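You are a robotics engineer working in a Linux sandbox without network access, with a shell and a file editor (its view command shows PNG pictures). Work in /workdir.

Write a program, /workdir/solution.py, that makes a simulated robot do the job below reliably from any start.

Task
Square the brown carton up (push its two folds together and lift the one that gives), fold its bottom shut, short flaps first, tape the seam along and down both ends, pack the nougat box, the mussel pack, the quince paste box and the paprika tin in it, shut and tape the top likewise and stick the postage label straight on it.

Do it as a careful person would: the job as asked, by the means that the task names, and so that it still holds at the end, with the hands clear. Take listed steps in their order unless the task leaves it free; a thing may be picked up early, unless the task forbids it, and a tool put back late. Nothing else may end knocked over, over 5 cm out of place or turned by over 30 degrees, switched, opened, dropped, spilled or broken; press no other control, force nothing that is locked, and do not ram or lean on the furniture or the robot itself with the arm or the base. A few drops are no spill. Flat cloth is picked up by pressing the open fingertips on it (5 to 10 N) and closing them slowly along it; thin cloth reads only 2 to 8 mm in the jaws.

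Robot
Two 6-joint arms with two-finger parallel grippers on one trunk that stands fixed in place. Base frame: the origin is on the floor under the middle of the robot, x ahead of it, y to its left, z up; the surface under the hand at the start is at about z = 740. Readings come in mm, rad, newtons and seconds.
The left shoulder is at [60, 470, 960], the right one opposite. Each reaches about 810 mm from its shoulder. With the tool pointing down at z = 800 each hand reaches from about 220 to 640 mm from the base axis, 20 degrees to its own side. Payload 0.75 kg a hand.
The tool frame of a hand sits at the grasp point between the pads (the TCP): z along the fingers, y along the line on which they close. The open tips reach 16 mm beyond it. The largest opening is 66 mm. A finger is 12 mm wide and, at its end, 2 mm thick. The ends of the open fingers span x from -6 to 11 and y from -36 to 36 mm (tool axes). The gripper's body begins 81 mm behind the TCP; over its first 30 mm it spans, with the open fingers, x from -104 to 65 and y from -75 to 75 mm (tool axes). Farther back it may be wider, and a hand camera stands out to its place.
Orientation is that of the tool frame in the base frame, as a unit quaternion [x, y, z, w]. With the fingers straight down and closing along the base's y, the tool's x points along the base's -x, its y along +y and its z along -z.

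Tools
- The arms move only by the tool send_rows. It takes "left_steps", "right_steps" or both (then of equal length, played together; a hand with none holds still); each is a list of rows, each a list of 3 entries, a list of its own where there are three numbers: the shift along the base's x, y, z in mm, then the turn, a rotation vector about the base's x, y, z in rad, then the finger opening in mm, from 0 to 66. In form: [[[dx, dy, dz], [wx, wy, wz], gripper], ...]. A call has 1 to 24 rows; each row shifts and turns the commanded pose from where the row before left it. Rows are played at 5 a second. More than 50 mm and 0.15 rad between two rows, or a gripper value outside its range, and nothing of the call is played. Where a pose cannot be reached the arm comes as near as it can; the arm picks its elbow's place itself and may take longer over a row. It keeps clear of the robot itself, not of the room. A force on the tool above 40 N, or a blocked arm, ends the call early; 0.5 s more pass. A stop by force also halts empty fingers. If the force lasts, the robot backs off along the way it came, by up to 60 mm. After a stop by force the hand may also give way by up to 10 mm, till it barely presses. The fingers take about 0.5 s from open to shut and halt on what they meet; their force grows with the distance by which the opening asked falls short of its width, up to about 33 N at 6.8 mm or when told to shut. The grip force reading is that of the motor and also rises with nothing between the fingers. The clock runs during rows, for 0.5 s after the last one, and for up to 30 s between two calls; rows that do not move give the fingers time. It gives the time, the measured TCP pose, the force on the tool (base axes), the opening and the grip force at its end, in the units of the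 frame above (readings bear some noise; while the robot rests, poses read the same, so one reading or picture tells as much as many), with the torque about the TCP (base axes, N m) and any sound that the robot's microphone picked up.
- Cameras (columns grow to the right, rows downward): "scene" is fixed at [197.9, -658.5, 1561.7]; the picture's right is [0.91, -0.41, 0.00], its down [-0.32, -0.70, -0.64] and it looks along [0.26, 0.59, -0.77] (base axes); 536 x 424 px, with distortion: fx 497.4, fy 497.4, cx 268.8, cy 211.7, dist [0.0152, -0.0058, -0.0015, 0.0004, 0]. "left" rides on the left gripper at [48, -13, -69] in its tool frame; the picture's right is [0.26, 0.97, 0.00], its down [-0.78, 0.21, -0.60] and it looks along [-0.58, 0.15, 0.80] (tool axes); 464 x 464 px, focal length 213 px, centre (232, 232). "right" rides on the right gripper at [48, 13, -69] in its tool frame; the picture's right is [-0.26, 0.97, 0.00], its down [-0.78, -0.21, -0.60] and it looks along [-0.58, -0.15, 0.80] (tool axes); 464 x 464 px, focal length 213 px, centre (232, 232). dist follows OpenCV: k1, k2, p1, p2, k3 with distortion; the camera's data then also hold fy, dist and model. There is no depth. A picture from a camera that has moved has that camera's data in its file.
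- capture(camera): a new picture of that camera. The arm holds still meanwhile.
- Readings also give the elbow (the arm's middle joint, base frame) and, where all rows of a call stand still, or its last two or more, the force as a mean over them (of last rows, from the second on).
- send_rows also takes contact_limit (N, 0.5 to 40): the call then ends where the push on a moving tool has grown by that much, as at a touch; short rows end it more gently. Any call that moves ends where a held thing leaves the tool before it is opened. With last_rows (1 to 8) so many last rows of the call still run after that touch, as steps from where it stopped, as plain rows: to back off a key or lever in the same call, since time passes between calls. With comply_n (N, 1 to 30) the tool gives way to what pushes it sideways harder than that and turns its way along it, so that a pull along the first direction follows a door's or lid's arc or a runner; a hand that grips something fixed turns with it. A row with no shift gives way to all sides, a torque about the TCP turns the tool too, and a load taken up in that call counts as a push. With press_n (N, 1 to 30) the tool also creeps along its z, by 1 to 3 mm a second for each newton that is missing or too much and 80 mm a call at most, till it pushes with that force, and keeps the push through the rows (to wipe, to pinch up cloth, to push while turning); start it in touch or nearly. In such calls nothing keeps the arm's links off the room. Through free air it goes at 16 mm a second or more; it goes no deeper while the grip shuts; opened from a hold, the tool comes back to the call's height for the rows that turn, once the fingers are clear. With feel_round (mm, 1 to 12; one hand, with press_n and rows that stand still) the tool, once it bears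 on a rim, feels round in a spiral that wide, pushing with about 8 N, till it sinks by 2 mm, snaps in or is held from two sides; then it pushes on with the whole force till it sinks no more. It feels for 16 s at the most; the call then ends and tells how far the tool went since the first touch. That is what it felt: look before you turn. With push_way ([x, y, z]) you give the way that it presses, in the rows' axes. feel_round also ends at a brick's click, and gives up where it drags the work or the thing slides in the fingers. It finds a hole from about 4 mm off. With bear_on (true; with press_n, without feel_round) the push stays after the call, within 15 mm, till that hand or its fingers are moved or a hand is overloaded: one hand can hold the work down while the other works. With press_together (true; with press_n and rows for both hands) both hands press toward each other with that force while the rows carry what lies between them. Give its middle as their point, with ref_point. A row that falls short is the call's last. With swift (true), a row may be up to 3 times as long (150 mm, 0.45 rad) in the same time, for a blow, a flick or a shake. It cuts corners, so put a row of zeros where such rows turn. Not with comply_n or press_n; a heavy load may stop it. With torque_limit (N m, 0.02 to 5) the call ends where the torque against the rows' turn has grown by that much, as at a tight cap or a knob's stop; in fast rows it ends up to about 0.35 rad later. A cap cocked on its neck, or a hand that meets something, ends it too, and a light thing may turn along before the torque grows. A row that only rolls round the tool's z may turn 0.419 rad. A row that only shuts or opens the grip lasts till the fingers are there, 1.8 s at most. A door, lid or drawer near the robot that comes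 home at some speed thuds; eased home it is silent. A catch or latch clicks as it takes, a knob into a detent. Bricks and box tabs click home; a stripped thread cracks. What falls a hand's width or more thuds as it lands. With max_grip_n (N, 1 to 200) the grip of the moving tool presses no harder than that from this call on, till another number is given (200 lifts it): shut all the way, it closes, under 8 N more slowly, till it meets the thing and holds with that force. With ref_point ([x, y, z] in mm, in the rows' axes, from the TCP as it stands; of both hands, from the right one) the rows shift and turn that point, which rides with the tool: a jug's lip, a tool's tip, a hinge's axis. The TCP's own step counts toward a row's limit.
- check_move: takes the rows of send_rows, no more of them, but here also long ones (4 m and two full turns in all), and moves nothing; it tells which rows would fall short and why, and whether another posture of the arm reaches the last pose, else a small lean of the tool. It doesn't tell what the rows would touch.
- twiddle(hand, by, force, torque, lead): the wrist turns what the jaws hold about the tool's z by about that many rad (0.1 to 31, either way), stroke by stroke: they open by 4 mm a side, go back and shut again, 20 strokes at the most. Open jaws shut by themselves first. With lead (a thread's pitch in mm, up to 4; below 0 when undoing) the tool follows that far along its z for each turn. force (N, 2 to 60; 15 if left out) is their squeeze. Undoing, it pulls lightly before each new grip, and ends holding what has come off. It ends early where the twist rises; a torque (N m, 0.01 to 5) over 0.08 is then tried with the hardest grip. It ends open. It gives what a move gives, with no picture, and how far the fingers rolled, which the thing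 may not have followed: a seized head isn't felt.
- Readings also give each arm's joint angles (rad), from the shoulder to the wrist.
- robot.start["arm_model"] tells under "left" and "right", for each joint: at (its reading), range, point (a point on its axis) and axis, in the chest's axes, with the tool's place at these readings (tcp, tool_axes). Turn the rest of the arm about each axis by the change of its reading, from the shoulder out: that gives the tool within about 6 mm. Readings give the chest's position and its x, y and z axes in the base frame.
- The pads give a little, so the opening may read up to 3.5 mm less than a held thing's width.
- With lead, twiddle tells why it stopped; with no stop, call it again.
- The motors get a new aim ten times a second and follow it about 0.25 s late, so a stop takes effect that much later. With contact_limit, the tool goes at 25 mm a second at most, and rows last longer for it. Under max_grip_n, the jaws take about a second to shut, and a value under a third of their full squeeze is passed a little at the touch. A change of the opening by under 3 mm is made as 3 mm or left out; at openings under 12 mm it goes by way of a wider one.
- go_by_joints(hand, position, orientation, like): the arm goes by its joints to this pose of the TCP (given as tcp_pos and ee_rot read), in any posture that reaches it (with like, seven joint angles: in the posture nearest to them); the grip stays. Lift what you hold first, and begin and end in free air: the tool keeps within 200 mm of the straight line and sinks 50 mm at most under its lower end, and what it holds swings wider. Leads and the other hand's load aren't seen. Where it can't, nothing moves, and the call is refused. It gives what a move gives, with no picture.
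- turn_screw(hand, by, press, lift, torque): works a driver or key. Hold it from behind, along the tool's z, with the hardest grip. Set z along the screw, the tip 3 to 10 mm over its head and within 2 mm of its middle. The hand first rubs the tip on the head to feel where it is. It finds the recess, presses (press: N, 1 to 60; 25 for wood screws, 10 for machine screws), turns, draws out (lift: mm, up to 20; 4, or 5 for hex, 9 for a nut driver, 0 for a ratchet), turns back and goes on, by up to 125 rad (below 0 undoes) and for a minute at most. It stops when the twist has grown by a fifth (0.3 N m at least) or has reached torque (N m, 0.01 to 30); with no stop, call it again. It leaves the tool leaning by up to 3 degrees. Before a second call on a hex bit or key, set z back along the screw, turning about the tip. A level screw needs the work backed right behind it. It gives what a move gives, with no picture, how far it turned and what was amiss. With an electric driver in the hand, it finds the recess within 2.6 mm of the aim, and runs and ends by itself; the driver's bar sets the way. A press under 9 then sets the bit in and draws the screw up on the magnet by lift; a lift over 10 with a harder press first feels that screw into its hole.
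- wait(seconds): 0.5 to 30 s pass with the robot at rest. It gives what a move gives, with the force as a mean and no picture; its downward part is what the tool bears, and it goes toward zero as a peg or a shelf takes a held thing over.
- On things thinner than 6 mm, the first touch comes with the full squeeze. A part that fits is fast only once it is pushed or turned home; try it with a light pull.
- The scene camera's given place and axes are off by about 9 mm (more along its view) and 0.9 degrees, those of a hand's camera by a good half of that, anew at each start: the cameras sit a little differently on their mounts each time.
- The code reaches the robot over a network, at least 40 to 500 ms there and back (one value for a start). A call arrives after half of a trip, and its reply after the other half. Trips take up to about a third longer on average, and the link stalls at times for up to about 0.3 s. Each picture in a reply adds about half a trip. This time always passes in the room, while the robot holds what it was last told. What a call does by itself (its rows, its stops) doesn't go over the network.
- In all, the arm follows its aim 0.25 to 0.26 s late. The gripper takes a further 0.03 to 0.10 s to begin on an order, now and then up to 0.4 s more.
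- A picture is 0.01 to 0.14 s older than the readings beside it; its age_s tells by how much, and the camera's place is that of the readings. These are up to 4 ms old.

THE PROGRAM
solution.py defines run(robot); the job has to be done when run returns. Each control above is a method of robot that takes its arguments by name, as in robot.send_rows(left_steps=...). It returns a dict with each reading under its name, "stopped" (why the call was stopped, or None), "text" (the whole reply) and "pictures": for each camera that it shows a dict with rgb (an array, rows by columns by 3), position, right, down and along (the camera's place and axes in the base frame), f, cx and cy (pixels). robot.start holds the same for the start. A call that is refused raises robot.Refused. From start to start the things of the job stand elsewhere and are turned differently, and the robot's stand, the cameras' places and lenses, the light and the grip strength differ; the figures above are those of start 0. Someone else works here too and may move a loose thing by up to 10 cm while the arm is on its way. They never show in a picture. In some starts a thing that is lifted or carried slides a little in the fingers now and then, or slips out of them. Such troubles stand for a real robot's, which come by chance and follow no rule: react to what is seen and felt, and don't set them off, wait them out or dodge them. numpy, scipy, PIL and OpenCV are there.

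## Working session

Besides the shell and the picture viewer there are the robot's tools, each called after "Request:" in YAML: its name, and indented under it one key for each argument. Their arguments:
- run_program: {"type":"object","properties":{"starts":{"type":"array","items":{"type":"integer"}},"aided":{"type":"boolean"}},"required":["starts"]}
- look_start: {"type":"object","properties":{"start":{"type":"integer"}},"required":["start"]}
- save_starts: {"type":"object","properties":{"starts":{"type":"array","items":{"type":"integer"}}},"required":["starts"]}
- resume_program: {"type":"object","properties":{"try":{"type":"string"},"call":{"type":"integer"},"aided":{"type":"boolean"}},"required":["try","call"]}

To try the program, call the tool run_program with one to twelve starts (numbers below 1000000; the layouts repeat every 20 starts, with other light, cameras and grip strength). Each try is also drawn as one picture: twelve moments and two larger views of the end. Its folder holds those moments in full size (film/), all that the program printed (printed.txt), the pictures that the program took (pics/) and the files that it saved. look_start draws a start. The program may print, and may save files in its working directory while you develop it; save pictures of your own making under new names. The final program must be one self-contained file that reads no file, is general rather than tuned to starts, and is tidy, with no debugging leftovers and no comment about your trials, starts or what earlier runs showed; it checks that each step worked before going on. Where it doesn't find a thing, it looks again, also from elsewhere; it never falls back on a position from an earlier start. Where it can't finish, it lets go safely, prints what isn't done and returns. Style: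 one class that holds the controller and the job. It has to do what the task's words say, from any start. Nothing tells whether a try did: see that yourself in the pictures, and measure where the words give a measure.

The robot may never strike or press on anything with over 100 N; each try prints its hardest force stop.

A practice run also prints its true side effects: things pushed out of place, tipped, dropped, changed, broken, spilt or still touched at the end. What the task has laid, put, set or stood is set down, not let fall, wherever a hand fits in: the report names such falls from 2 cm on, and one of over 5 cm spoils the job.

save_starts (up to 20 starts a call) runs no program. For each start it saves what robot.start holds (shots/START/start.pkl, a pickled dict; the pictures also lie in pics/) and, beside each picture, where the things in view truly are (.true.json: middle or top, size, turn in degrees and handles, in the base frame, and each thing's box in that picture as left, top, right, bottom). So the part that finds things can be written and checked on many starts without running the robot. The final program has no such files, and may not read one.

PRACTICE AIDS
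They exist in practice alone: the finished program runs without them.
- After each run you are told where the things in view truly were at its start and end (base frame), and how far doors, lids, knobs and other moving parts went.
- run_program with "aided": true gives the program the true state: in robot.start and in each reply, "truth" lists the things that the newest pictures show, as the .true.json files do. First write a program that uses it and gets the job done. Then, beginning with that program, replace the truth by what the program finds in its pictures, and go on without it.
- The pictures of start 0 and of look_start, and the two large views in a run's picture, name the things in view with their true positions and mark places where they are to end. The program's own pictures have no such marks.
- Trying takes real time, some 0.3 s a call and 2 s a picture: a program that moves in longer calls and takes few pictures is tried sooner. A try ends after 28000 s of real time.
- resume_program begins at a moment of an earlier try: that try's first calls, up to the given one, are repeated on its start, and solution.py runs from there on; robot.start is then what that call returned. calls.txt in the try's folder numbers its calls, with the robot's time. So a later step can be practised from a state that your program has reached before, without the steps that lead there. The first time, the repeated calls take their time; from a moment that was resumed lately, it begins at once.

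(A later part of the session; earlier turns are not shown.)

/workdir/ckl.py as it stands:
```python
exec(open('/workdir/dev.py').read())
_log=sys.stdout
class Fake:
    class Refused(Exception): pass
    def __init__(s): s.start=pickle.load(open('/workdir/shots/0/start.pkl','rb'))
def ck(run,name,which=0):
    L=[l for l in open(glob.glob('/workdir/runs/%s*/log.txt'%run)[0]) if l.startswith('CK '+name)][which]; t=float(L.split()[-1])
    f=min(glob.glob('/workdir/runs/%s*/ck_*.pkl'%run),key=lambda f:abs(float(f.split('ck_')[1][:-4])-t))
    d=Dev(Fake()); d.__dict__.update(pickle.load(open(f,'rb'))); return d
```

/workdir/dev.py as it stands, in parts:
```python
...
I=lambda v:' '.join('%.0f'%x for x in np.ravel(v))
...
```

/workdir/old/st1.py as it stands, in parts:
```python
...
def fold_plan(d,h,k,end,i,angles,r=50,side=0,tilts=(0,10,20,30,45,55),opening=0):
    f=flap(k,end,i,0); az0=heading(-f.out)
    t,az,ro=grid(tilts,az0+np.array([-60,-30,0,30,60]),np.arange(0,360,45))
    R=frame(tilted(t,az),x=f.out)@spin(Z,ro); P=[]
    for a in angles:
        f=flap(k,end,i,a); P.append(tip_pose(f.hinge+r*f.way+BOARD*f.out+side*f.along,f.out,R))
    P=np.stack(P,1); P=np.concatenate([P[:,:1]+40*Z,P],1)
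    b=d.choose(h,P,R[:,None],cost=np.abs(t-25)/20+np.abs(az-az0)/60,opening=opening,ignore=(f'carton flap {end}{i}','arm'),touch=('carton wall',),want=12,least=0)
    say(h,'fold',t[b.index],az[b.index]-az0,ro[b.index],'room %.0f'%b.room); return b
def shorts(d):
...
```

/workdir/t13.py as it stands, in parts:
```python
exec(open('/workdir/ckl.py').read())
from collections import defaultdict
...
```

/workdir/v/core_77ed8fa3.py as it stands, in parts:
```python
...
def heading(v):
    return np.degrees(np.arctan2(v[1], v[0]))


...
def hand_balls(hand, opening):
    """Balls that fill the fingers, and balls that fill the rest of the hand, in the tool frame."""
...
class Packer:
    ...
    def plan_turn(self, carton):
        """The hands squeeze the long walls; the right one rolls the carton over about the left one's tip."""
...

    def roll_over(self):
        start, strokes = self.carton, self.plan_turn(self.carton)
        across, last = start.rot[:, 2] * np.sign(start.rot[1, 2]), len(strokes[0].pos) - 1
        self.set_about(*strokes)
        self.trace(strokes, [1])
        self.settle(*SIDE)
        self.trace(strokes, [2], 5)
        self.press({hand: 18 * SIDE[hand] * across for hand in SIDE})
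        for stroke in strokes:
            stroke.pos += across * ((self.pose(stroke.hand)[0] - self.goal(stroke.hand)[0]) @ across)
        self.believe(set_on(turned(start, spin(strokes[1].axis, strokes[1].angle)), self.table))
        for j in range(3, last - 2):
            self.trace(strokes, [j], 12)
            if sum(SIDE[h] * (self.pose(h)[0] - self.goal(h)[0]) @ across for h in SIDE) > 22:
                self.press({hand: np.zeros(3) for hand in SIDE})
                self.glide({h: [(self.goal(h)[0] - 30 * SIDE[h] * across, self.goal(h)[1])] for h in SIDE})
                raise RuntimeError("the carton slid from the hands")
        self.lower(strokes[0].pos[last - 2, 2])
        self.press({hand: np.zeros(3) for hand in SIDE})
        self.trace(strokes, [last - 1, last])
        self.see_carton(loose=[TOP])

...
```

```bash
cd /workdir; cat runs/102_start125/log.txt runs/103_start111/log.txt | cut -c1-190
```

```text
loaded /workdir/runs/101_start125/ck_631.20.pkl
qL [1.06 0.94 0.83 0.21 0.79 2.78] fingers [ 0.14 -0.56 -0.82] x [ 0.2  -0.79  0.57] axis [-0.27 -0.96 -0.  ]
   qR [-0.31  0.14  2.64  1.45  1.34  0.38] [ 0.27  0.93 -0.26]
   qR [-0.22  0.43  2.62  1.6   1.3   0.1 ] [ 0.27  0.93 -0.26]
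   qR [-0.16  0.43  2.61  1.66  1.3   0.1 ] [ 0.27  0.93 -0.26]
   qR [-0.16  0.26  2.63  1.62  1.29  0.25] [ 0.27  0.93 -0.26]
   qR [-0.16  0.27  2.68  1.71  1.3  -0.08] [ 0.33  0.92 -0.23]
   qR [-0.17  0.27  2.7   1.75  1.37 -0.36] [ 0.36  0.92 -0.17]
   qR [-0.18  0.33  2.69  1.75  1.46 -0.68] [ 0.36  0.93 -0.09]
   qR [-0.18  0.43  2.65  1.72  1.53 -1.  ] [ 0.33  0.94 -0.03]
   qR [-0.19  0.53  2.61  1.68  1.57 -1.31] [ 0.29  0.96 -0.  ]
   qR [-0.19  0.54  2.59  1.66  1.57 -1.56] [0.27 0.96 0.  ]
   qR [-0.19  0.55  2.55  1.6   1.56 -1.79] [ 0.22  0.97 -0.01]
   qR [-0.19  0.5   2.47  1.47  1.49 -1.91] [ 0.1   0.99 -0.1 ]
   qR [-0.15  0.38  2.41  1.31  1.36 -1.96] [-0.02  0.96 -0.28]
   qR [-0.08  0.24  2.4   1.19  1.19 -1.98] [-0.05  0.87 -0.5 ]
   qR [ 0.    0.09  2.45  1.15  0.98 -2.05] [ 0.03  0.76 -0.65]
   qR [ 0.08 -0.02  2.57  1.29  0.76 -2.28] [ 0.19  0.68 -0.71]
   qR [ 0.08  0.27  2.59  1.63  0.73 -2.73] [ 0.19  0.68 -0.71]
   qR [ 0.02  0.12  2.6   1.43  0.75 -2.54] [ 0.19  0.68 -0.71]
   qR [-0.1  -0.08  2.6   1.15  0.87 -2.29] [ 0.19  0.68 -0.71]
   [357] fit 0.33 c 347 -230 861 yaw -15.7 up -0 -100 0 th 90 fl 90 90 90 90 | 0 0 0 0 (lrs, 0 s)
         true    c 346 -229 860 yaw -16.1 up -0 -100 -0 th 88 fl 90 90 90 92 | 1 1 1 -0  err 1 -1 0 0.4
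   0 c 2 -0 -0 roll -0 axis 0 -0 | L -1 12 84 R 34 10 -78 ; -34 10 -78 | e 2 1 -4 / 2 -1 -3 | dqL -1 13 -15 -8 9 6
   0 c -1 -1 33 roll 0 axis 0 -2 | L -1 12 84 R 35 10 -78 ; -33 10 -78 | e -2 -0 -8 / -0 0 -1 | dqL 3 9 7 -1 -9 7
   15 c -1 -1 36 roll 15 axis 1 -0 | L -3 11 83 R 34 10 -78 ; -34 10 -78 | e -0 -1 -3 / 1 -1 -0 | dqL 2 7 -7 -3 1 4
   30 c -2 -2 47 roll 30 axis 1 -1 | L -5 9 83 R 34 11 -77 ; -34 11 -78 | e -0 -2 -6 / 1 -1 -1 | dqL 2 13 -6 -2 -7 5
   45 c -3 -1 52 roll 45 axis 2 -1 | L -6 7 83 R 34 11 -77 ; -34 11 -77 | e 0 -2 -4 / 2 -1 1 | dqL 2 16 -17 -5 4 10
   60 c -5 -2 44 roll 60 axis 3 -1 | L -7 5 83 R 33 11 -76 ; -35 11 -76 | e -0 -2 -5 / 0 -1 0 | dqL 1 17 -16 2 4 -1
   75 c -4 -1 29 roll 75 axis 2 -0 | L -7 3 83 R 33 11 -76 ; -35 11 -76 | e 0 -1 -5 / 2 -1 -0 | dqL 0 18 -22 1 12 -3
   90 c -4 -1 27 roll 91 axis 3 0 | L -6 1 83 R 33 11 -76 ; -35 10 -76 | e 0 -2 -5 / 2 -2 -1 | dqL -1 17 -15 6 3 -6
   105 c -4 -1 21 roll 106 axis 3 1 | L -5 -1 83 R 33 10 -76 ; -35 10 -76 | e 1 -1 -5 / 1 -0 -1 | dqL -1 16 -16 3 5 -2
   120 c -5 -1 13 roll 120 axis 3 2 | L -3 -3 83 R 33 10 -76 ; -35 10 -77 | e -1 -1 -6 / 0 -0 -2 | dqL 1 12 -6 5 -2 -2
   135 c -3 -2 9 roll 136 axis 3 4 | L -2 -4 83 R 33 10 -77 ; -35 10 -77 | e -1 -3 -2 / -0 -1 -2 | dqL 2 10 -11 3 -3 0
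   150 c -4 -3 8 roll 82 axis 1 3 | L -6 3 83 R 17 -26 -77 ; -9 37 -78 | e -1 -3 -1 / 0 -1 -1 | dqL 2 9 -12 4 -1 -3
   165 c -4 -3 3 roll 86 axis 1 5 | L -6 3 83 R 11 -29 -78 ; -2 37 -78 | e -1 -3 1 / -0 0 -2 | dqL 3 5 -12 2 1 -1
   180 c -1 -3 -1 roll 88 axis -0 5 | L -6 3 83 R 5 -34 -78 ; 6 34 -78 | e -1 -3 2 / -0 0 -2 | dqL 3 7 -18 2 5 -0
loaded /workdir/runs/101_start111/ck_749.50.pkl
qL [ 0.94  1.    0.79  0.49  0.67 -0.7 ] fingers [ 0.15 -0.69 -0.71] x [-0.15  0.69 -0.71] axis [ 0.31  0.95 -0.  ]
   qR [-0.17  0.1   2.46 -1.71 -1.13 -2.49] [ 0.28  0.86 -0.42]
   qR [-0.1   0.33  2.46 -1.53 -1.09 -2.75] [ 0.28  0.86 -0.42]
   qR [-0.06  0.33  2.45 -1.49 -1.07 -2.74] [ 0.28  0.86 -0.42]
   qR [-0.06  0.2   2.45 -1.56 -1.07 -2.59] [ 0.28  0.86 -0.42]
   qR [-0.08  0.27  2.37 -1.66 -1.17 -2.32] [ 0.19  0.9  -0.38]
   qR [-0.11  0.32  2.33 -1.68 -1.3  -2.08] [ 0.14  0.95 -0.28]
   qR [-0.13  0.4   2.34 -1.61 -1.42 -1.93] [ 0.16  0.98 -0.16]
   qR [-0.13  0.48  2.37 -1.5  -1.49 -1.8 ] [ 0.22  0.97 -0.06]
   qR [-0.13  0.56  2.41 -1.41 -1.53 -1.66] [ 0.28  0.96 -0.01]
   qR [-0.12  0.56  2.43 -1.38 -1.54 -1.42] [ 0.31  0.95 -0.  ]
   qR [-0.12  0.57  2.44 -1.35 -1.53 -1.18] [ 0.34  0.94 -0.01]
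   qR [-0.1   0.54  2.5  -1.27 -1.48 -0.95] [ 0.4   0.92 -0.06]
   qR [-0.08  0.45  2.56 -1.19 -1.36 -0.67] [ 0.45  0.88 -0.16]
   qR [-0.05  0.35  2.57 -1.2  -1.2  -0.33] [ 0.45  0.85 -0.28]
   qR [-0.04  0.29  2.53 -1.33 -1.08  0.06] [ 0.38  0.84 -0.38]
   qR [-0.06  0.31  2.45 -1.5  -1.07  0.43] [ 0.28  0.86 -0.42]
   qR [-0.06  0.57  2.41 -1.39 -1.1   0.17] [ 0.28  0.86 -0.42]
   qR [-0.11  0.45  2.45 -1.48 -1.1   0.27] [ 0.28  0.86 -0.42]
   qR [-0.21  0.26  2.48 -1.66 -1.13  0.45] [ 0.28  0.86 -0.42]
   [388] fit 0.27 c 404 -222 860 yaw -17.9 up 0 -100 -0 th 90 fl 90 90 90 90 | 0 0 0 0 (lrs, 0 s)
         true    c 405 -223 860 yaw -18.0 up -0 -100 0 th 90 fl 91 104 91 107 | 1 1 1 -1  err -1 1 0 0.1
   0 c -0 1 0 roll -0 axis -0 -0 | L 0 7 80 R 35 10 -80 ; -33 10 -79 | e -1 -0 0 / 1 0 -1 | dqL 1 3 -11 -11 13 8
   0 c -2 1 33 roll -0 axis -0 -4 | L 0 8 80 R 36 11 -79 ; -32 11 -78 | e -2 1 -7 / 1 1 1 | dqL 3 7 5 -7 1 2
   15 c 1 1 34 roll 0 axis -1 -3 | L -0 8 80 R 30 20 -78 ; -36 3 -78 | e -1 0 -5 / 0 0 0 | dqL 3 4 2 -12 1 6
   30 c 2 0 47 roll -3 axis -2 -3 | L -0 8 81 R 26 26 -78 ; -35 -4 -77 | e -2 0 -6 / 0 0 0 | dqL 3 6 2 -8 1 6
   45 c 5 0 51 roll -18 axis -4 -3 | L 0 7 80 R 26 27 -77 ; -35 -3 -76 | e -2 -0 -5 / 2 -0 0 | dqL 3 7 -0 -5 3 3
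   60 c 8 0 45 roll -33 axis -4 -2 | L -0 6 80 R 26 28 -76 ; -35 -2 -76 | e -2 -1 -3 / 2 -1 1 | dqL 5 5 -6 -13 7 1
   75 c 11 -0 37 roll -42 axis -4 -0 | L -1 7 80 R 23 33 -76 ; -35 -2 -75 | e 0 -1 6 / 1 -1 3 | dqL 2 -2 -13 -10 7 0
   90 c 14 1 33 roll -54 axis -5 0 | L -1 7 80 R 21 38 -75 ; -35 -2 -75 | e 0 -1 3 / 1 -1 1 | dqL 1 -2 -6 -9 2 0
   105 c 15 1 22 roll -69 axis -5 1 | L -2 7 80 R 20 38 -75 ; -35 -1 -75 | e 0 -0 1 / 1 -1 -1 | dqL 2 2 -8 -11 5 0
   120 c 14 1 14 roll -84 axis -5 2 | L -3 7 80 R 21 39 -75 ; -35 -0 -75 | e -0 -1 2 / 0 -0 -1 | dqL 2 2 -12 -10 8 2
   135 c 14 1 7 roll -99 axis -4 3 | L -3 8 80 R 21 40 -76 ; -34 0 -76 | e 0 -1 3 / 0 0 -1 | dqL 2 3 -16 -15 9 6
   150 c 11 1 -0 roll -113 axis -3 4 | L -3 8 80 R 22 40 -76 ; -33 0 -76 | e 0 -1 4 / -1 1 -0 | dqL 2 -2 -9 -13 5 1
   165 c 6 -1 -5 roll -118 axis -1 0 | L -5 9 80 R 17 35 -76 ; -29 -15 -77 | e -1 -1 1 / 1 1 1 | dqL 2 5 -15 -12 12 4
   180 c 7 -1 -5 roll -118 axis -1 0 | L -4 9 80 R 15 39 -76 ; -17 -21 -77 | e -0 -2 5 / 0 0 1 | dqL 3 -0 -15 -15 10 5
```

```bash
cd /workdir && export OMP_NUM_THREADS=1 OPENBLAS_NUM_THREADS=1; sed -n '392,395p' runs/101_start111/calls.txt | cut -c1-600; cat > /tmp/t2.py <<'EOF'
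exec(open('/workdir/ckl.py').read())
for r in sorted(glob.glob('runs/10[01]_start*')):
    r=r[5:]
    try: d=ck(r,'roll_over')
    except Exception as e: continue
    d.talk=False; k=d.carton; L,Rr=d.plan_turn(k); across=k.rot[:,2]*np.sign(k.rot[1,2])
    def gapto(h,s,sign):
        b=hand_balls(h,0)[1]; c=s.pos[:,None]+b[:,:3]@np.swapaxes(s.rot,1,2); return (sign*(c-k.pos)@across-HALF_WIDE-b[:,3]).min(-1)[2:-2]
    print(r,I(k.pos[:2]),'%.0f'%heading(k.rot[:,0]),'L tilt %.0f'%np.degrees(np.arccos(-L.rot[2][2,2])),'x.up %.1f'%L.rot[2][2,0],'room %.0f'%gapto('left',L,1).min(),'R room',I(gapto('right',Rr,-1)[[0,-4,-3,-2]]),'x.up %.1f'%Rr.rot[2][2,0],'way %.0f'%(Rr.axis@across),'bend %.2f'%(L.q[:,2].min()-ELBOW_BEND),'FAIL'*('FAILED roll' in open('runs/%s/log.txt'%r).read() or r=='101_start111'))
EOF
python3 /tmp/t2.py
```

```text
392 769.9 s send_rows
393 771.4 s send_rows
394 772.7 s send_rows
395 774.0 s send_rows
100_start102 350 -136 -26 L tilt 55 x.up -0.8 room 35 R room 63 40 21 14 x.up 1.0 way -1 bend 1.12 
100_start103 408 -186 -28 L tilt 45 x.up -0.7 room 4 R room 63 40 21 14 x.up 1.0 way -1 bend 0.54 
100_start107 376 -174 -19 L tilt 45 x.up -0.7 room 4 R room 63 40 21 14 x.up 1.0 way -1 bend 1.01 
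100_start109 364 -167 -18 L tilt 55 x.up -0.8 room 35 R room 63 40 21 14 x.up 1.0 way -1 bend 1.09 
101_start111 406 -224 -18 L tilt 45 x.up -0.7 room 4 R room 56 61 58 57 x.up 0.9 way 1 bend 0.52 FAIL
101_start122 360 -137 -30 L tilt 55 x.up -0.8 room 35 R room 63 40 21 14 x.up 1.0 way -1 bend 0.95 
101_start123 413 -177 -31 L tilt 45 x.up -0.7 room 4 R room 63 40 21 14 x.up 1.0 way -1 bend 0.47 
101_start125 345 -229 -16 L tilt 35 x.up 0.6 room 5 R room 63 40 21 14 x.up 1.0 way -1 bend 0.53 FAIL
101_start126 365 -165 -20 L tilt 55 x.up 0.8 room 43 R room 63 40 21 14 x.up 1.0 way -1 bend 1.07 
101_start127 374 -169 -19 L tilt 45 x.up -0.7 room 4 R room 63 40 21 14 x.up 1.0 way -1 bend 1.05 
101_start129 367 -170 -20 L tilt 55 x.up -0.8 room 35 R room 63 40 21 14 x.up 1.0 way -1 bend 1.03 
101_start130 324 -209 -21 L tilt 55 x.up -0.8 room 35 R room 63 40 21 14 x.up 1.0 way -1 bend 0.99 FAIL
```

```bash
cd /workdir; wc -l src/*.py; cat src/00_head.py; cat src/60_shut.py
```

```text
    59 src/00_head.py
   172 src/10_math.py
   115 src/12_vision.py
   131 src/14_match.py
   189 src/15_carton.py
    67 src/16_shapes.py
    91 src/17_fit.py
   376 src/20_motion.py
   252 src/30_eyes.py
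   111 src/35_handling.py
   131 src/40_places.py
   193 src/50_square.py
   287 src/60_shut.py
   196 src/70_pack.py
    73 src/80_label.py
    27 src/90_job.py
  2470 total
"""Squares up a flat carton, shuts and tapes its bottom, packs it, seals it and labels it.

Lengths are in mm and poses are true poses in the base frame: the joint readings plus
offsets that the program finds from its own pictures.
"""
import itertools
from contextlib import suppress
from types import SimpleNamespace as Record

import cv2
import numpy as np
from scipy.sparse.csgraph import dijkstra
from scipy.spatial.transform import Rotation

X, Y, Z = np.eye(3)
SIDE = {"left": -1.0, "right": 1.0}
OTHER = {"left": "right", "right": "left"}
CAMERAS = ("left", "right", "scene")
TABLE = 740.0

# The arms.
LOW = np.array([-3.054, -1.815, 0.035, -3.054, -1.832, -3.054])
HIGH = np.array([3.054, 1.221, 3.106, 3.054, 2.199, 3.054])
UPPER_ARM, ELBOW_BEND, FOREARM, HAND = np.hypot(300, 60), np.arctan2(60, 300), 300.0, 199.7
STIFFNESS = np.array([200.0, 300.0, 300.0, 100.0, 100.0, 30.0])
JOINT_COST = np.array([1.5, 1.5, 1.2, 0.6, 0.7, 0.5])
TIP = np.array([0.0, 0.0, 16.0])
OPEN = 66.0
ANCHOR = 24.0  # the force with which one hand holds the carton down while the other tapes it

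# The first look round: where each hand's camera goes, the spot of the table it looks at, and its roll.
SURVEY = {"left": [(350, 0, 1000, 450, 200, 0), (300, 400, 1050, 400, 150, -30), (300, 0, 1000, 400, -200, -30),
                   (330, 100, 1120, 560, 0, 0), (380, 50, 1000, 400, -150, 150), (350, 50, 1000, 400, 200, 150),
                   (380, 220, 1120, 450, 100, 120), (500, 350, 1000, 450, 200, 30), (250, 100, 1000, 450, 200, 90),
                   (330, 250, 1150, 480, 150, 0)],
          "right": [(350, 0, 1000, 450, -200, 0), (400, -150, 1000, 500, 50, 30), (350, -100, 1000, 400, 100, 150),
                    (350, -150, 1000, 500, 0, -120), (250, -350, 1000, 450, -450, 120),
                    (500, -400, 1050, 400, -200, -90), (480, -300, 1000, 400, -500, -90),
                    (250, -600, 1050, 450, -500, 30), (330, -450, 1130, 500, -400, -60), (330, -200, 1130, 520, -200, 0)]}

# The carton: its inner size, its flaps and its board. Walls go front, right, back, left; ends go bottom, top.
LENGTH, WIDTH, FLAP, BOARD = 210.0, 145.0, 73.0, 3.7
FRONT, RIGHT, BACK, LEFT = range(4)
BOTTOM, TOP = range(2)
HINGE = (48.5, 45.0, 48.5, 45.0)
HALF_LONG, HALF_WIDE = LENGTH / 2 + BOARD, WIDTH / 2 + BOARD
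LIKELY, SURE = 0.26, 0.33  # how well its edges show where the carton is taken to be

# The other things: sizes, and the tones (with their spread) that they show against white.
GOODS = {"nougat box": ((135, 52, 22), "cream"), "mussel pack": ((100, 56, 28), "blue"),
         "quince paste box": ((70, 50, 36), "yellow"), "paprika tin": ((48, 38, 66), "red")}
SLOTS = {"nougat box": (-63, 0), "mussel pack": (65, 0), "quince paste box": (0, 28), "paprika tin": (0, -40)}
LABEL, FEEDER, TRAY = (114, 76), (118, 120, 75), 8.0
GUN_GRIP, ROLLER = np.array([-52.0, -18.0, -9.0]), np.array([141.5, -50.5, 0.0])
COLOURS = {"wood": ((-0.37, 0.25, 0.33), (0.4, 0.06, 0.08)), "card": ((-0.24, 0.16, 0.32), (0.4, 0.04, 0.07)),
           "white": ((0.1, 0, 0), (0.3, 0.04, 0.05)), "cream": ((0, 0.055, 0.11), (0.4, 0.055, 0.065)),
           "blue": ((-0.65, -0.43, -0.4), (0.6, 0.25, 0.22)), "yellow": ((-0.1, 0.11, 1.1), (0.5, 0.12, 0.45)),
           "red": ((-0.8, 0.98, 0.28), (0.6, 0.33, 0.35)), "orange": ((-0.5, 0.37, 0.72), (0.5, 0.12, 0.25)),
           "slate": ((-0.85, -0.05, -0.09), (0.4, 0.07, 0.09))}
    # ------------------------------------------------------------------ shutting and taping an end

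    def plan_crease(self, carton, index):
        """One finger sweeps a short flap in; then both pinch it against its wall, so that it stays down."""
        end = upper_end(carton)
        upright, start = flap(carton, end, index, 0), min(carton.flaps[end, index], 50)
        axis = np.cross(upright.way, -upright.out)
        side, skew, late_skew, roll = grid([-15, 0, 15], [-20, 0, 20], [-30, -15, 0, 15, 30], [0, 180])
        path, gaps = [], []

        def add(point, tilt, gap, skew, flank=0):
            rot, normal = spin(axis, tilt) @ astride(upright, skew, roll), spin(axis, tilt) @ upright.out
            across = gap / 2 + 0.37 * flank + 2 * (flank > 0)
            path.append((point + np.outer(side, upright.along) + across * normal - (TIP[2] - flank) * rot[..., 2], rot))
            gaps.append(gap)

        for more, least, above, outside in ((0, -90, 45, 6), (0, -90, 10, 6), (10, 12, -8, 0), (20, 30, -8, 0),
                                            (22, 48, -6, 0), (24, 60, -4, 0)):
            f = flap(carton, end, index, max(start + more, least))
            add(f.hinge + BOARD * f.out + FLAP * f.way + above * Z + outside * upright.out, 42, OPEN, skew, 22)
        for angle, tilt, part, spare in ((75, 28, 0, 30), (90, 10, 0.3, 30), (105, -8, 0.7, 30), (122, -20, 1, 12),
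                                         (137, -25, 1, 3), (152 if end == BOTTOM else 148, -25, 1, 0)):
            f = flap(carton, end, index, angle)
            point = f.hinge + BOARD * f.out + (50 if angle < 100 else 46) * f.way
            gap = ((upright.hinge - point) @ upright.out + BOARD + spare) / np.cos(np.radians(tilt))
            add(point - 3 * Z * (angle < 110), tilt, min(OPEN, gap), skew + part * (late_skew - skew))
        for above, tilt in ((-5, -15), (25, -8), (85, -8)):
            add(upright.hinge - 40 * upright.out + above * Z, tilt, OPEN, late_skew)
        pos, rot = stacked(path)
        stroke = self.choose("right", pos, rot, (np.abs(skew) + np.abs(late_skew)) / 20 + np.abs(side) / 30, 14, -5,
                             opening=55, ignore=(f"carton flap {end}{index}",), touch=("carton wall",))
        return changed(stroke, gaps=gaps, opening=OPEN)

    def knead(self, stroke, mark):
        """Goes on to a waypoint while the fingers close on a flap that slides between them."""
        for _ in range(3):
            try:
                self.trace([stroke], [mark], 8, grips={"right": stroke.gaps[mark]})
                return
            except RuntimeError as stop:
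                if "left the tool" not in str(stop):
                    raise

    def crease(self, index):
        stroke, end = self.plan_crease(self.carton, index), upper_end(self.carton)
        self.set_about(stroke)
        self.trace([stroke], [1])
        self.settle("right")
        self.trace([stroke], range(2, 9), 8)
        for j in (9, 10, 11):
            self.knead(stroke, j)
        self.call("wait", seconds=4)
        self.trace([stroke], [12], 10, grips={"right": OPEN})
        self.trace([stroke], [13, 14])
        before = self.carton
        self.see_carton(changed(folded(before, end, {index: 88}), angle=88.0), loose=[end], shear=10 * (before.flaps[BOTTOM].max() < 60))

    def plan_fold(self, carton):
        """Both hands lay the long flaps down together; the left one then goes on to hold them at the seam."""
        end, (top, ahead, left), strokes = upper_end(carton), lid(carton), []
        for hand, tilts, turns, best in (("left", [45, 52, 60, 68], [0, 15, 30], 60), ("right", [35, 45, 55], [-30, -15, 0], 45)):
            index, inward = long_sides(carton)[hand], heading(SIDE[hand] * left)
            rot, tilt, azimuth, _ = tool_options(tilts, inward + vec(*turns))
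            start = min(carton.flaps[end, index], 60)
            pos = [on_flap(flap(carton, end, index, angle), 1, rot) - 4 * Z * (angle == 90)
                   for angle in np.r_[start - 20, start - 20, np.linspace(start, 90, 10)]]
            pos[0] = pos[0] - 50 * rot[..., 2] + 20 * Z
            if hand == "left":
                pos.append(pos[-1] + 13 * Z)
                pos += [touching(top - 50 * ahead + aside * left + above * Z, Z, rot)
                        for aside, above in ((-18, 11), (-18, 0), (-18, 17), (52, 17), (52, 0), (80, 60))]
            else:
                pos.append(pos[-1] + 90 * Z - 40 * left)
            strokes.append(self.choose(hand, np.stack(pos, 1), rot[:, None], np.abs(tilt - best) / 10 + np.abs(azimuth - inward) / 40,
                                       12, 0, opening=0, ignore=(f"carton flap {end}",), touch=("carton wall",)))
        return strokes

    def fold_and_hold(self):
        """Shuts the long flaps and leaves the left hand bearing on them; gives that hand's stroke."""
        end, (left, right) = upper_end(self.carton), self.plan_fold(self.carton)
        self.set_about(right, left)
        self.trace([left, right], [1], 20)
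        self.trace([left, right], range(2, 12), 10, pushes=dict.fromkeys(SIDE, -3 * Z))
        self.press({"right": -16 * Z})
        self.trace([left], [12, 13, 14], 10)
        self.press({"left": -ANCHOR * Z, "right": np.zeros(3)})
        self.believe(changed(folded(self.carton, end, dict.fromkeys(range(4), 90)), angle=90.0))
        self.trace([right], [12])
        carton = self.see_carton(loose={end} - self.taped, hands=["right"])
        if carton.flaps[end, [FRONT, BACK]].min() < 72:
            raise RuntimeError("the long flaps did not shut")
        self.believe(folded(carton, end, dict.fromkeys(range(4), 90)))
        return left

    def plan_gun(self):
        place = self.things["gun"].place
        aside, veer, nod = grid(np.arange(-8, 9, 2), [-15, 0, 15], [-15, 0, 15])
        path = [(placed(GUN_GRIP, place) + vec(*off),
                 spin(Z, place[3] + aside + part * veer) @ spin(Y, part * nod) @ gun_hold())
                for off, part in (((-10, 0, 100), 1), ((-3, 0, 40), 0), ((0, 0, 0), 0), ((0, 0, 20), 0), ((0, 0, 120), 1))]
        return self.choose("right", *stacked(path), np.abs(aside) / 1.5 + (np.abs(veer) + np.abs(nod)) / 15, least=-20,
                           opening=60, touch=("gun", "board of gun"))

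    def take_gun(self):
        self.grasp("gun", self.approach("gun", self.plan_gun), 22, 200, gun_load())
        self.point["right"] = (ROLLER - GUN_GRIP) @ gun_hold()

    def plan_tape(self, carton):
        marks = [(HALF_LONG + 40, 40, 0), (HALF_LONG + 30, -60, 0), (HALF_LONG + 12, 0, 0), (30, 12, 15), (-10, 12, 28),
                 (-40, 12, 42), (-70, 12, 52), (-HALF_LONG, 12, 61), (-HALF_LONG - 18, -38, 61), (-HALF_LONG - 12, -38, 48),
                 (-HALF_LONG - 35, -34, 40)]
        pos, rot = (np.array([column]) for column in zip(*(gun_pose(carton, *mark) for mark in marks)))
        load, self.load["right"] = self.load["right"], gun_load()
        try:
            return self.choose("right", pos, rot, least=-5, opening=22, ignore=("carton", "gun"))
        finally:
            self.load["right"] = load

    def roll_to(self, *marks, step=8.0, push=None):
        """Moves the gun's roller through marks along the seam, above the lid and of lean; gives what was heard."""
        self.heard = ""
        self.glide({"right": [gun_pose(self.carton, *mark) for mark in marks]}, step,
                   pushes=None if push is None else {"right": -push * Z})
        return self.heard

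    def lay_tape(self, holding):
        """Rolls the tape up the far wall, along the seam and down the near wall, and cuts it there.

        The arm and the grip give way, so the roller is led to lie well within the walls. It would
        catch on the near flap's crease, so it only dabs the tape on there and sets in again below.
        """
        edge, (top, ahead, _) = HALF_LONG, lid(self.carton)
        self.begin(self.plan_tape(self.carton), busy=("left",))
        self.roll_to((edge + 30, -57, 0), step=20)
        self.settle("right")
        self.roll_to((edge + 14, -57, 0), (edge - 15, -47, 0), step=4)
        self.roll_to((edge - 15, 8, 0), (edge - 15, 16, 2))
        for above in (24, 30, 36, 42):
            self.roll_to((edge - 20, above, 4), step=4)
            if (self.tip("right") - top) @ ahead < edge - 15 and self.gap("right") < 22.4:
                break
        self.roll_to((edge - 30, above, 6))
        self.roll_to((edge - 32, 9, 8), step=4, push=6)
        if "rip" in self.roll_to((30, 9, 15), step=12):
            self.taped.add(upper_end(self.carton))
        self.press({"left": np.zeros(3)}, 2)
        self.trace([holding], [15, 16, 17], 12)
        self.press({"left": -ANCHOR * Z}, 3)
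        self.roll_to((-10, 9, 28), (-40, 9, 42), (18 - edge, 9, 58), step=12, push=5)
        self.roll_to((-edge, 9, 61), step=5, push=1)
        self.roll_to((-edge - 18, 9, 61), (-edge - 18, 0, 61), step=5, push=0)
        self.roll_to((3 - edge, 0, 61), step=4)
        self.roll_to((-edge - 15, 0, 61), (-edge - 15, -10, 61), (7 - edge, -10, 61), step=4)
        self.roll_to((7 - edge, -34, 61), (10 - edge, -34, 48), (-edge - 35, -30, 40))
        self.shift("right", vec(-10, 0, 110))
        self.press({"left": np.zeros(3)}, 2)
        self.trace([holding], [18])

    def tape_cover(self):
        """The shares of the seam's halves and of the tops of the end walls that show tape."""
        top, ahead, left = lid(self.carton)
        shares = []
        for way in (1, -1):
            view = self.peek("right", top + way * HALF_LONG * ahead, heading(way * ahead - 0.7 * left), 40, 200)
            for line in (top + np.outer(way * np.linspace(5, HALF_LONG - 5, 12), ahead),
                         top + way * HALF_LONG * ahead - np.outer(np.linspace(9, 34, 6), Z)):
                pixels = project(view, line + np.outer([-6, 0, 6, -58, 58], left)[:, None])
                known, warmth = sample(view.clear, pixels) > 0.99, sample(view.tone, pixels)[..., 1:].sum(-1)
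                card = np.median(warmth[3:][known[3:]]) if known[3:].any() else sum(COLOURS["card"][0][1:])
                shares.append((warmth[:3][known[:3]] > card + 0.09).mean() if known[:3].any() else 1.0)
        return shares

    def seal(self):
        holding = self.fold_and_hold()
        for tries_left in (2, 1, 0):
            try:
                self.take_gun()
                break
            except RuntimeError:
                if not tries_left or not self.push["left"].any():
                    raise
                self.withdraw("right")
        self.lay_tape(holding)
        self.put_back("right")
        self.see_carton()
        if min(self.tape_cover()) < 0.7:
            raise RuntimeError("the tape does not reach down both ends")
        self.sealed.add(upper_end(self.carton))

    def shut(self, end):
        """Folds an end shut, short flaps first, and tapes it."""
        def begun():
            return self.carton.flaps[end, [FRONT, BACK]].max() > 25

        def whole_plan(carton):
            down = folded(changed(carton, angle=90.0), end, {LEFT: 88, RIGHT: 88})
            self.imagine(down)
            strokes = [self.plan_tape(down), *self.plan_fold(down)]
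            if not begun():
                strokes += [self.plan_crease(folded(down, end, {index: 0}), index) for index in (RIGHT, LEFT)]
            shut = folded(down, end, dict.fromkeys(range(4), 90))
            if end == BOTTOM:
                return strokes + self.plan_turn(shut)
            return strokes + [Record(strain=min(self.strain(lambda k: [self.plan_label(k)], shut), 12) / 2)]

        self.bring(whole_plan, self.carry, (375, -165, -20))
        for _ in range(10):
            flaps = self.carton.flaps[end]
            if self.strain(whole_plan, self.carton) == np.inf:
                self.bring(whole_plan, self.drag if flaps[[FRONT, BACK]].min() > 75 else self.carry, (375, -165, -20))
            elif not begun() and flaps[[RIGHT, LEFT]].min() < 78:
                self.attempt(self.crease, RIGHT if flaps[RIGHT] < 78 else LEFT)
            else:
                self.attempt(self.seal)
            if end in self.sealed:
                return
        raise RuntimeError("the end is not shut and taped")

    # ------------------------------------------------------------------ turning the carton over

    def plan_turn(self, carton):
        """The hands squeeze the long walls; the right one rolls the carton over about the left one's tip."""
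        across = carton.rot[:, 2] * np.sign(carton.rot[1, 2])
        ahead, first = np.cross(across, Z), 0 if carton.rot[2, 1] < -0.7 else 90
        ways = [-1, 1] if first == 0 else [np.sign(np.cross(carton.rot[:, 1], Z) @ across)]
        middle = carton.pos + 8 * carton.rot[:, 1]
        marks = [(middle + 60 * Z, 30, first), (middle, 12, first), (middle, 0, first)]
        for angle in range(first, 181, 15):
            rolled = set_on(turned(carton, spin(across, ways[0] * (angle - first))), self.table + 12)
            height = max((rolled.pos + 8 * rolled.rot[:, 1])[2], self.table + np.interp(angle, (90, 180), (148, 120)))
            marks.append((middle * [1, 1, 0] + height * Z, 0, angle))
        low = marks[-1][0] - 66 * Z
        marks += [(low, 0, 180), (low + 30 * Z, 14, 180), (low + 75 * Z, 40, 180)]
        rot, tilt, azimuth, _ = tool_options([35, 45, 55, 65], heading(-across) + vec(-15, 0, 15, 30))
        pos = np.stack([touching(centre + (HALF_WIDE + off) * across, across, rot) for centre, off, _ in marks], 1)
        left = self.choose("left", pos, rot[:, None], np.abs(tilt - 55) / 10 + np.abs(azimuth - heading(-across)) / 30,
                           opening=0, ignore=("carton",))
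        early, late, aside, way, roll = grid([15, 25, 35], [25, 35, 45], [-20, 0, 20], ways, [0, 180])
        path = []
        for centre, off, angle in marks:
            tips = spin(across, way * angle) @ ahead
            dip = np.tan(np.radians((early if angle < 90 else late) * abs(np.cos(np.radians(angle)))))
            fingers = across - np.outer(dip, Z) + np.outer(np.tan(np.radians(aside * np.sin(np.radians(angle)))), ahead)
            rot = frame(fingers - tips * (fingers * tips).sum(-1, keepdims=True), y=tips) @ spin(Z, roll)
            path.append((touching(centre - (HALF_WIDE + off) * across, -across, rot, OPEN), rot))
        pos, rot = stacked(path)
        right = self.choose("right", pos, rot, (early + late + np.abs(aside)) / 20, ignore=("carton",))
        return [left, changed(right, axis=across * way[right.index], angle=180 - first)]

    def roll_over(self):
        start, strokes = self.carton, self.plan_turn(self.carton)
        across, last = start.rot[:, 2] * np.sign(start.rot[1, 2]), len(strokes[0].pos) - 1
        self.set_about(*strokes)
        self.trace(strokes, [1])
        self.settle(*SIDE)
        self.trace(strokes, [2], 5)
        self.press({hand: 18 * SIDE[hand] * across for hand in SIDE})
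        for stroke in strokes:
            stroke.pos += across * ((self.pose(stroke.hand)[0] - self.goal(stroke.hand)[0]) @ across)
        self.believe(set_on(turned(start, spin(strokes[1].axis, strokes[1].angle)), self.table))
        for j in range(3, last - 2):
            self.trace(strokes, [j], 12)
            if sum(SIDE[h] * (self.pose(h)[0] - self.goal(h)[0]) @ across for h in SIDE) > 22:
                self.press({hand: np.zeros(3) for hand in SIDE})
                self.glide({h: [(self.goal(h)[0] - 30 * SIDE[h] * across, self.goal(h)[1])] for h in SIDE})
                raise RuntimeError("the carton slid from the hands")
        self.lower(strokes[0].pos[last - 2, 2])
        self.press({hand: np.zeros(3) for hand in SIDE})
        self.trace(strokes, [last - 1, last])
        self.see_carton(loose=[TOP])

    def lower(self, lowest):
        """Lowers both hands until the table takes what they hold; fingers driven on down a wall would jam."""
        self.sink(SIDE, 8, pushes={hand: 0.7 * self.push[hand] for hand in SIDE})
        free = self.held_up()
        while self.goal("left")[0][2] > lowest and (self.held_up() - free).min() < 3 and (self.held_up() - free).max() < 7:
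            free = np.minimum(free, self.held_up())
            self.sink(SIDE, 4)

    def turn_over(self):
        for _ in range(5):
            if self.carton.rot[2, 1] > 0.9:
                return
            if self.strain(self.plan_turn, self.carton) == np.inf:
                self.bring(self.plan_turn, self.drag, (375, -165, -10))
            self.attempt(self.roll_over)
        raise RuntimeError("the carton does not stand on its bottom")
```

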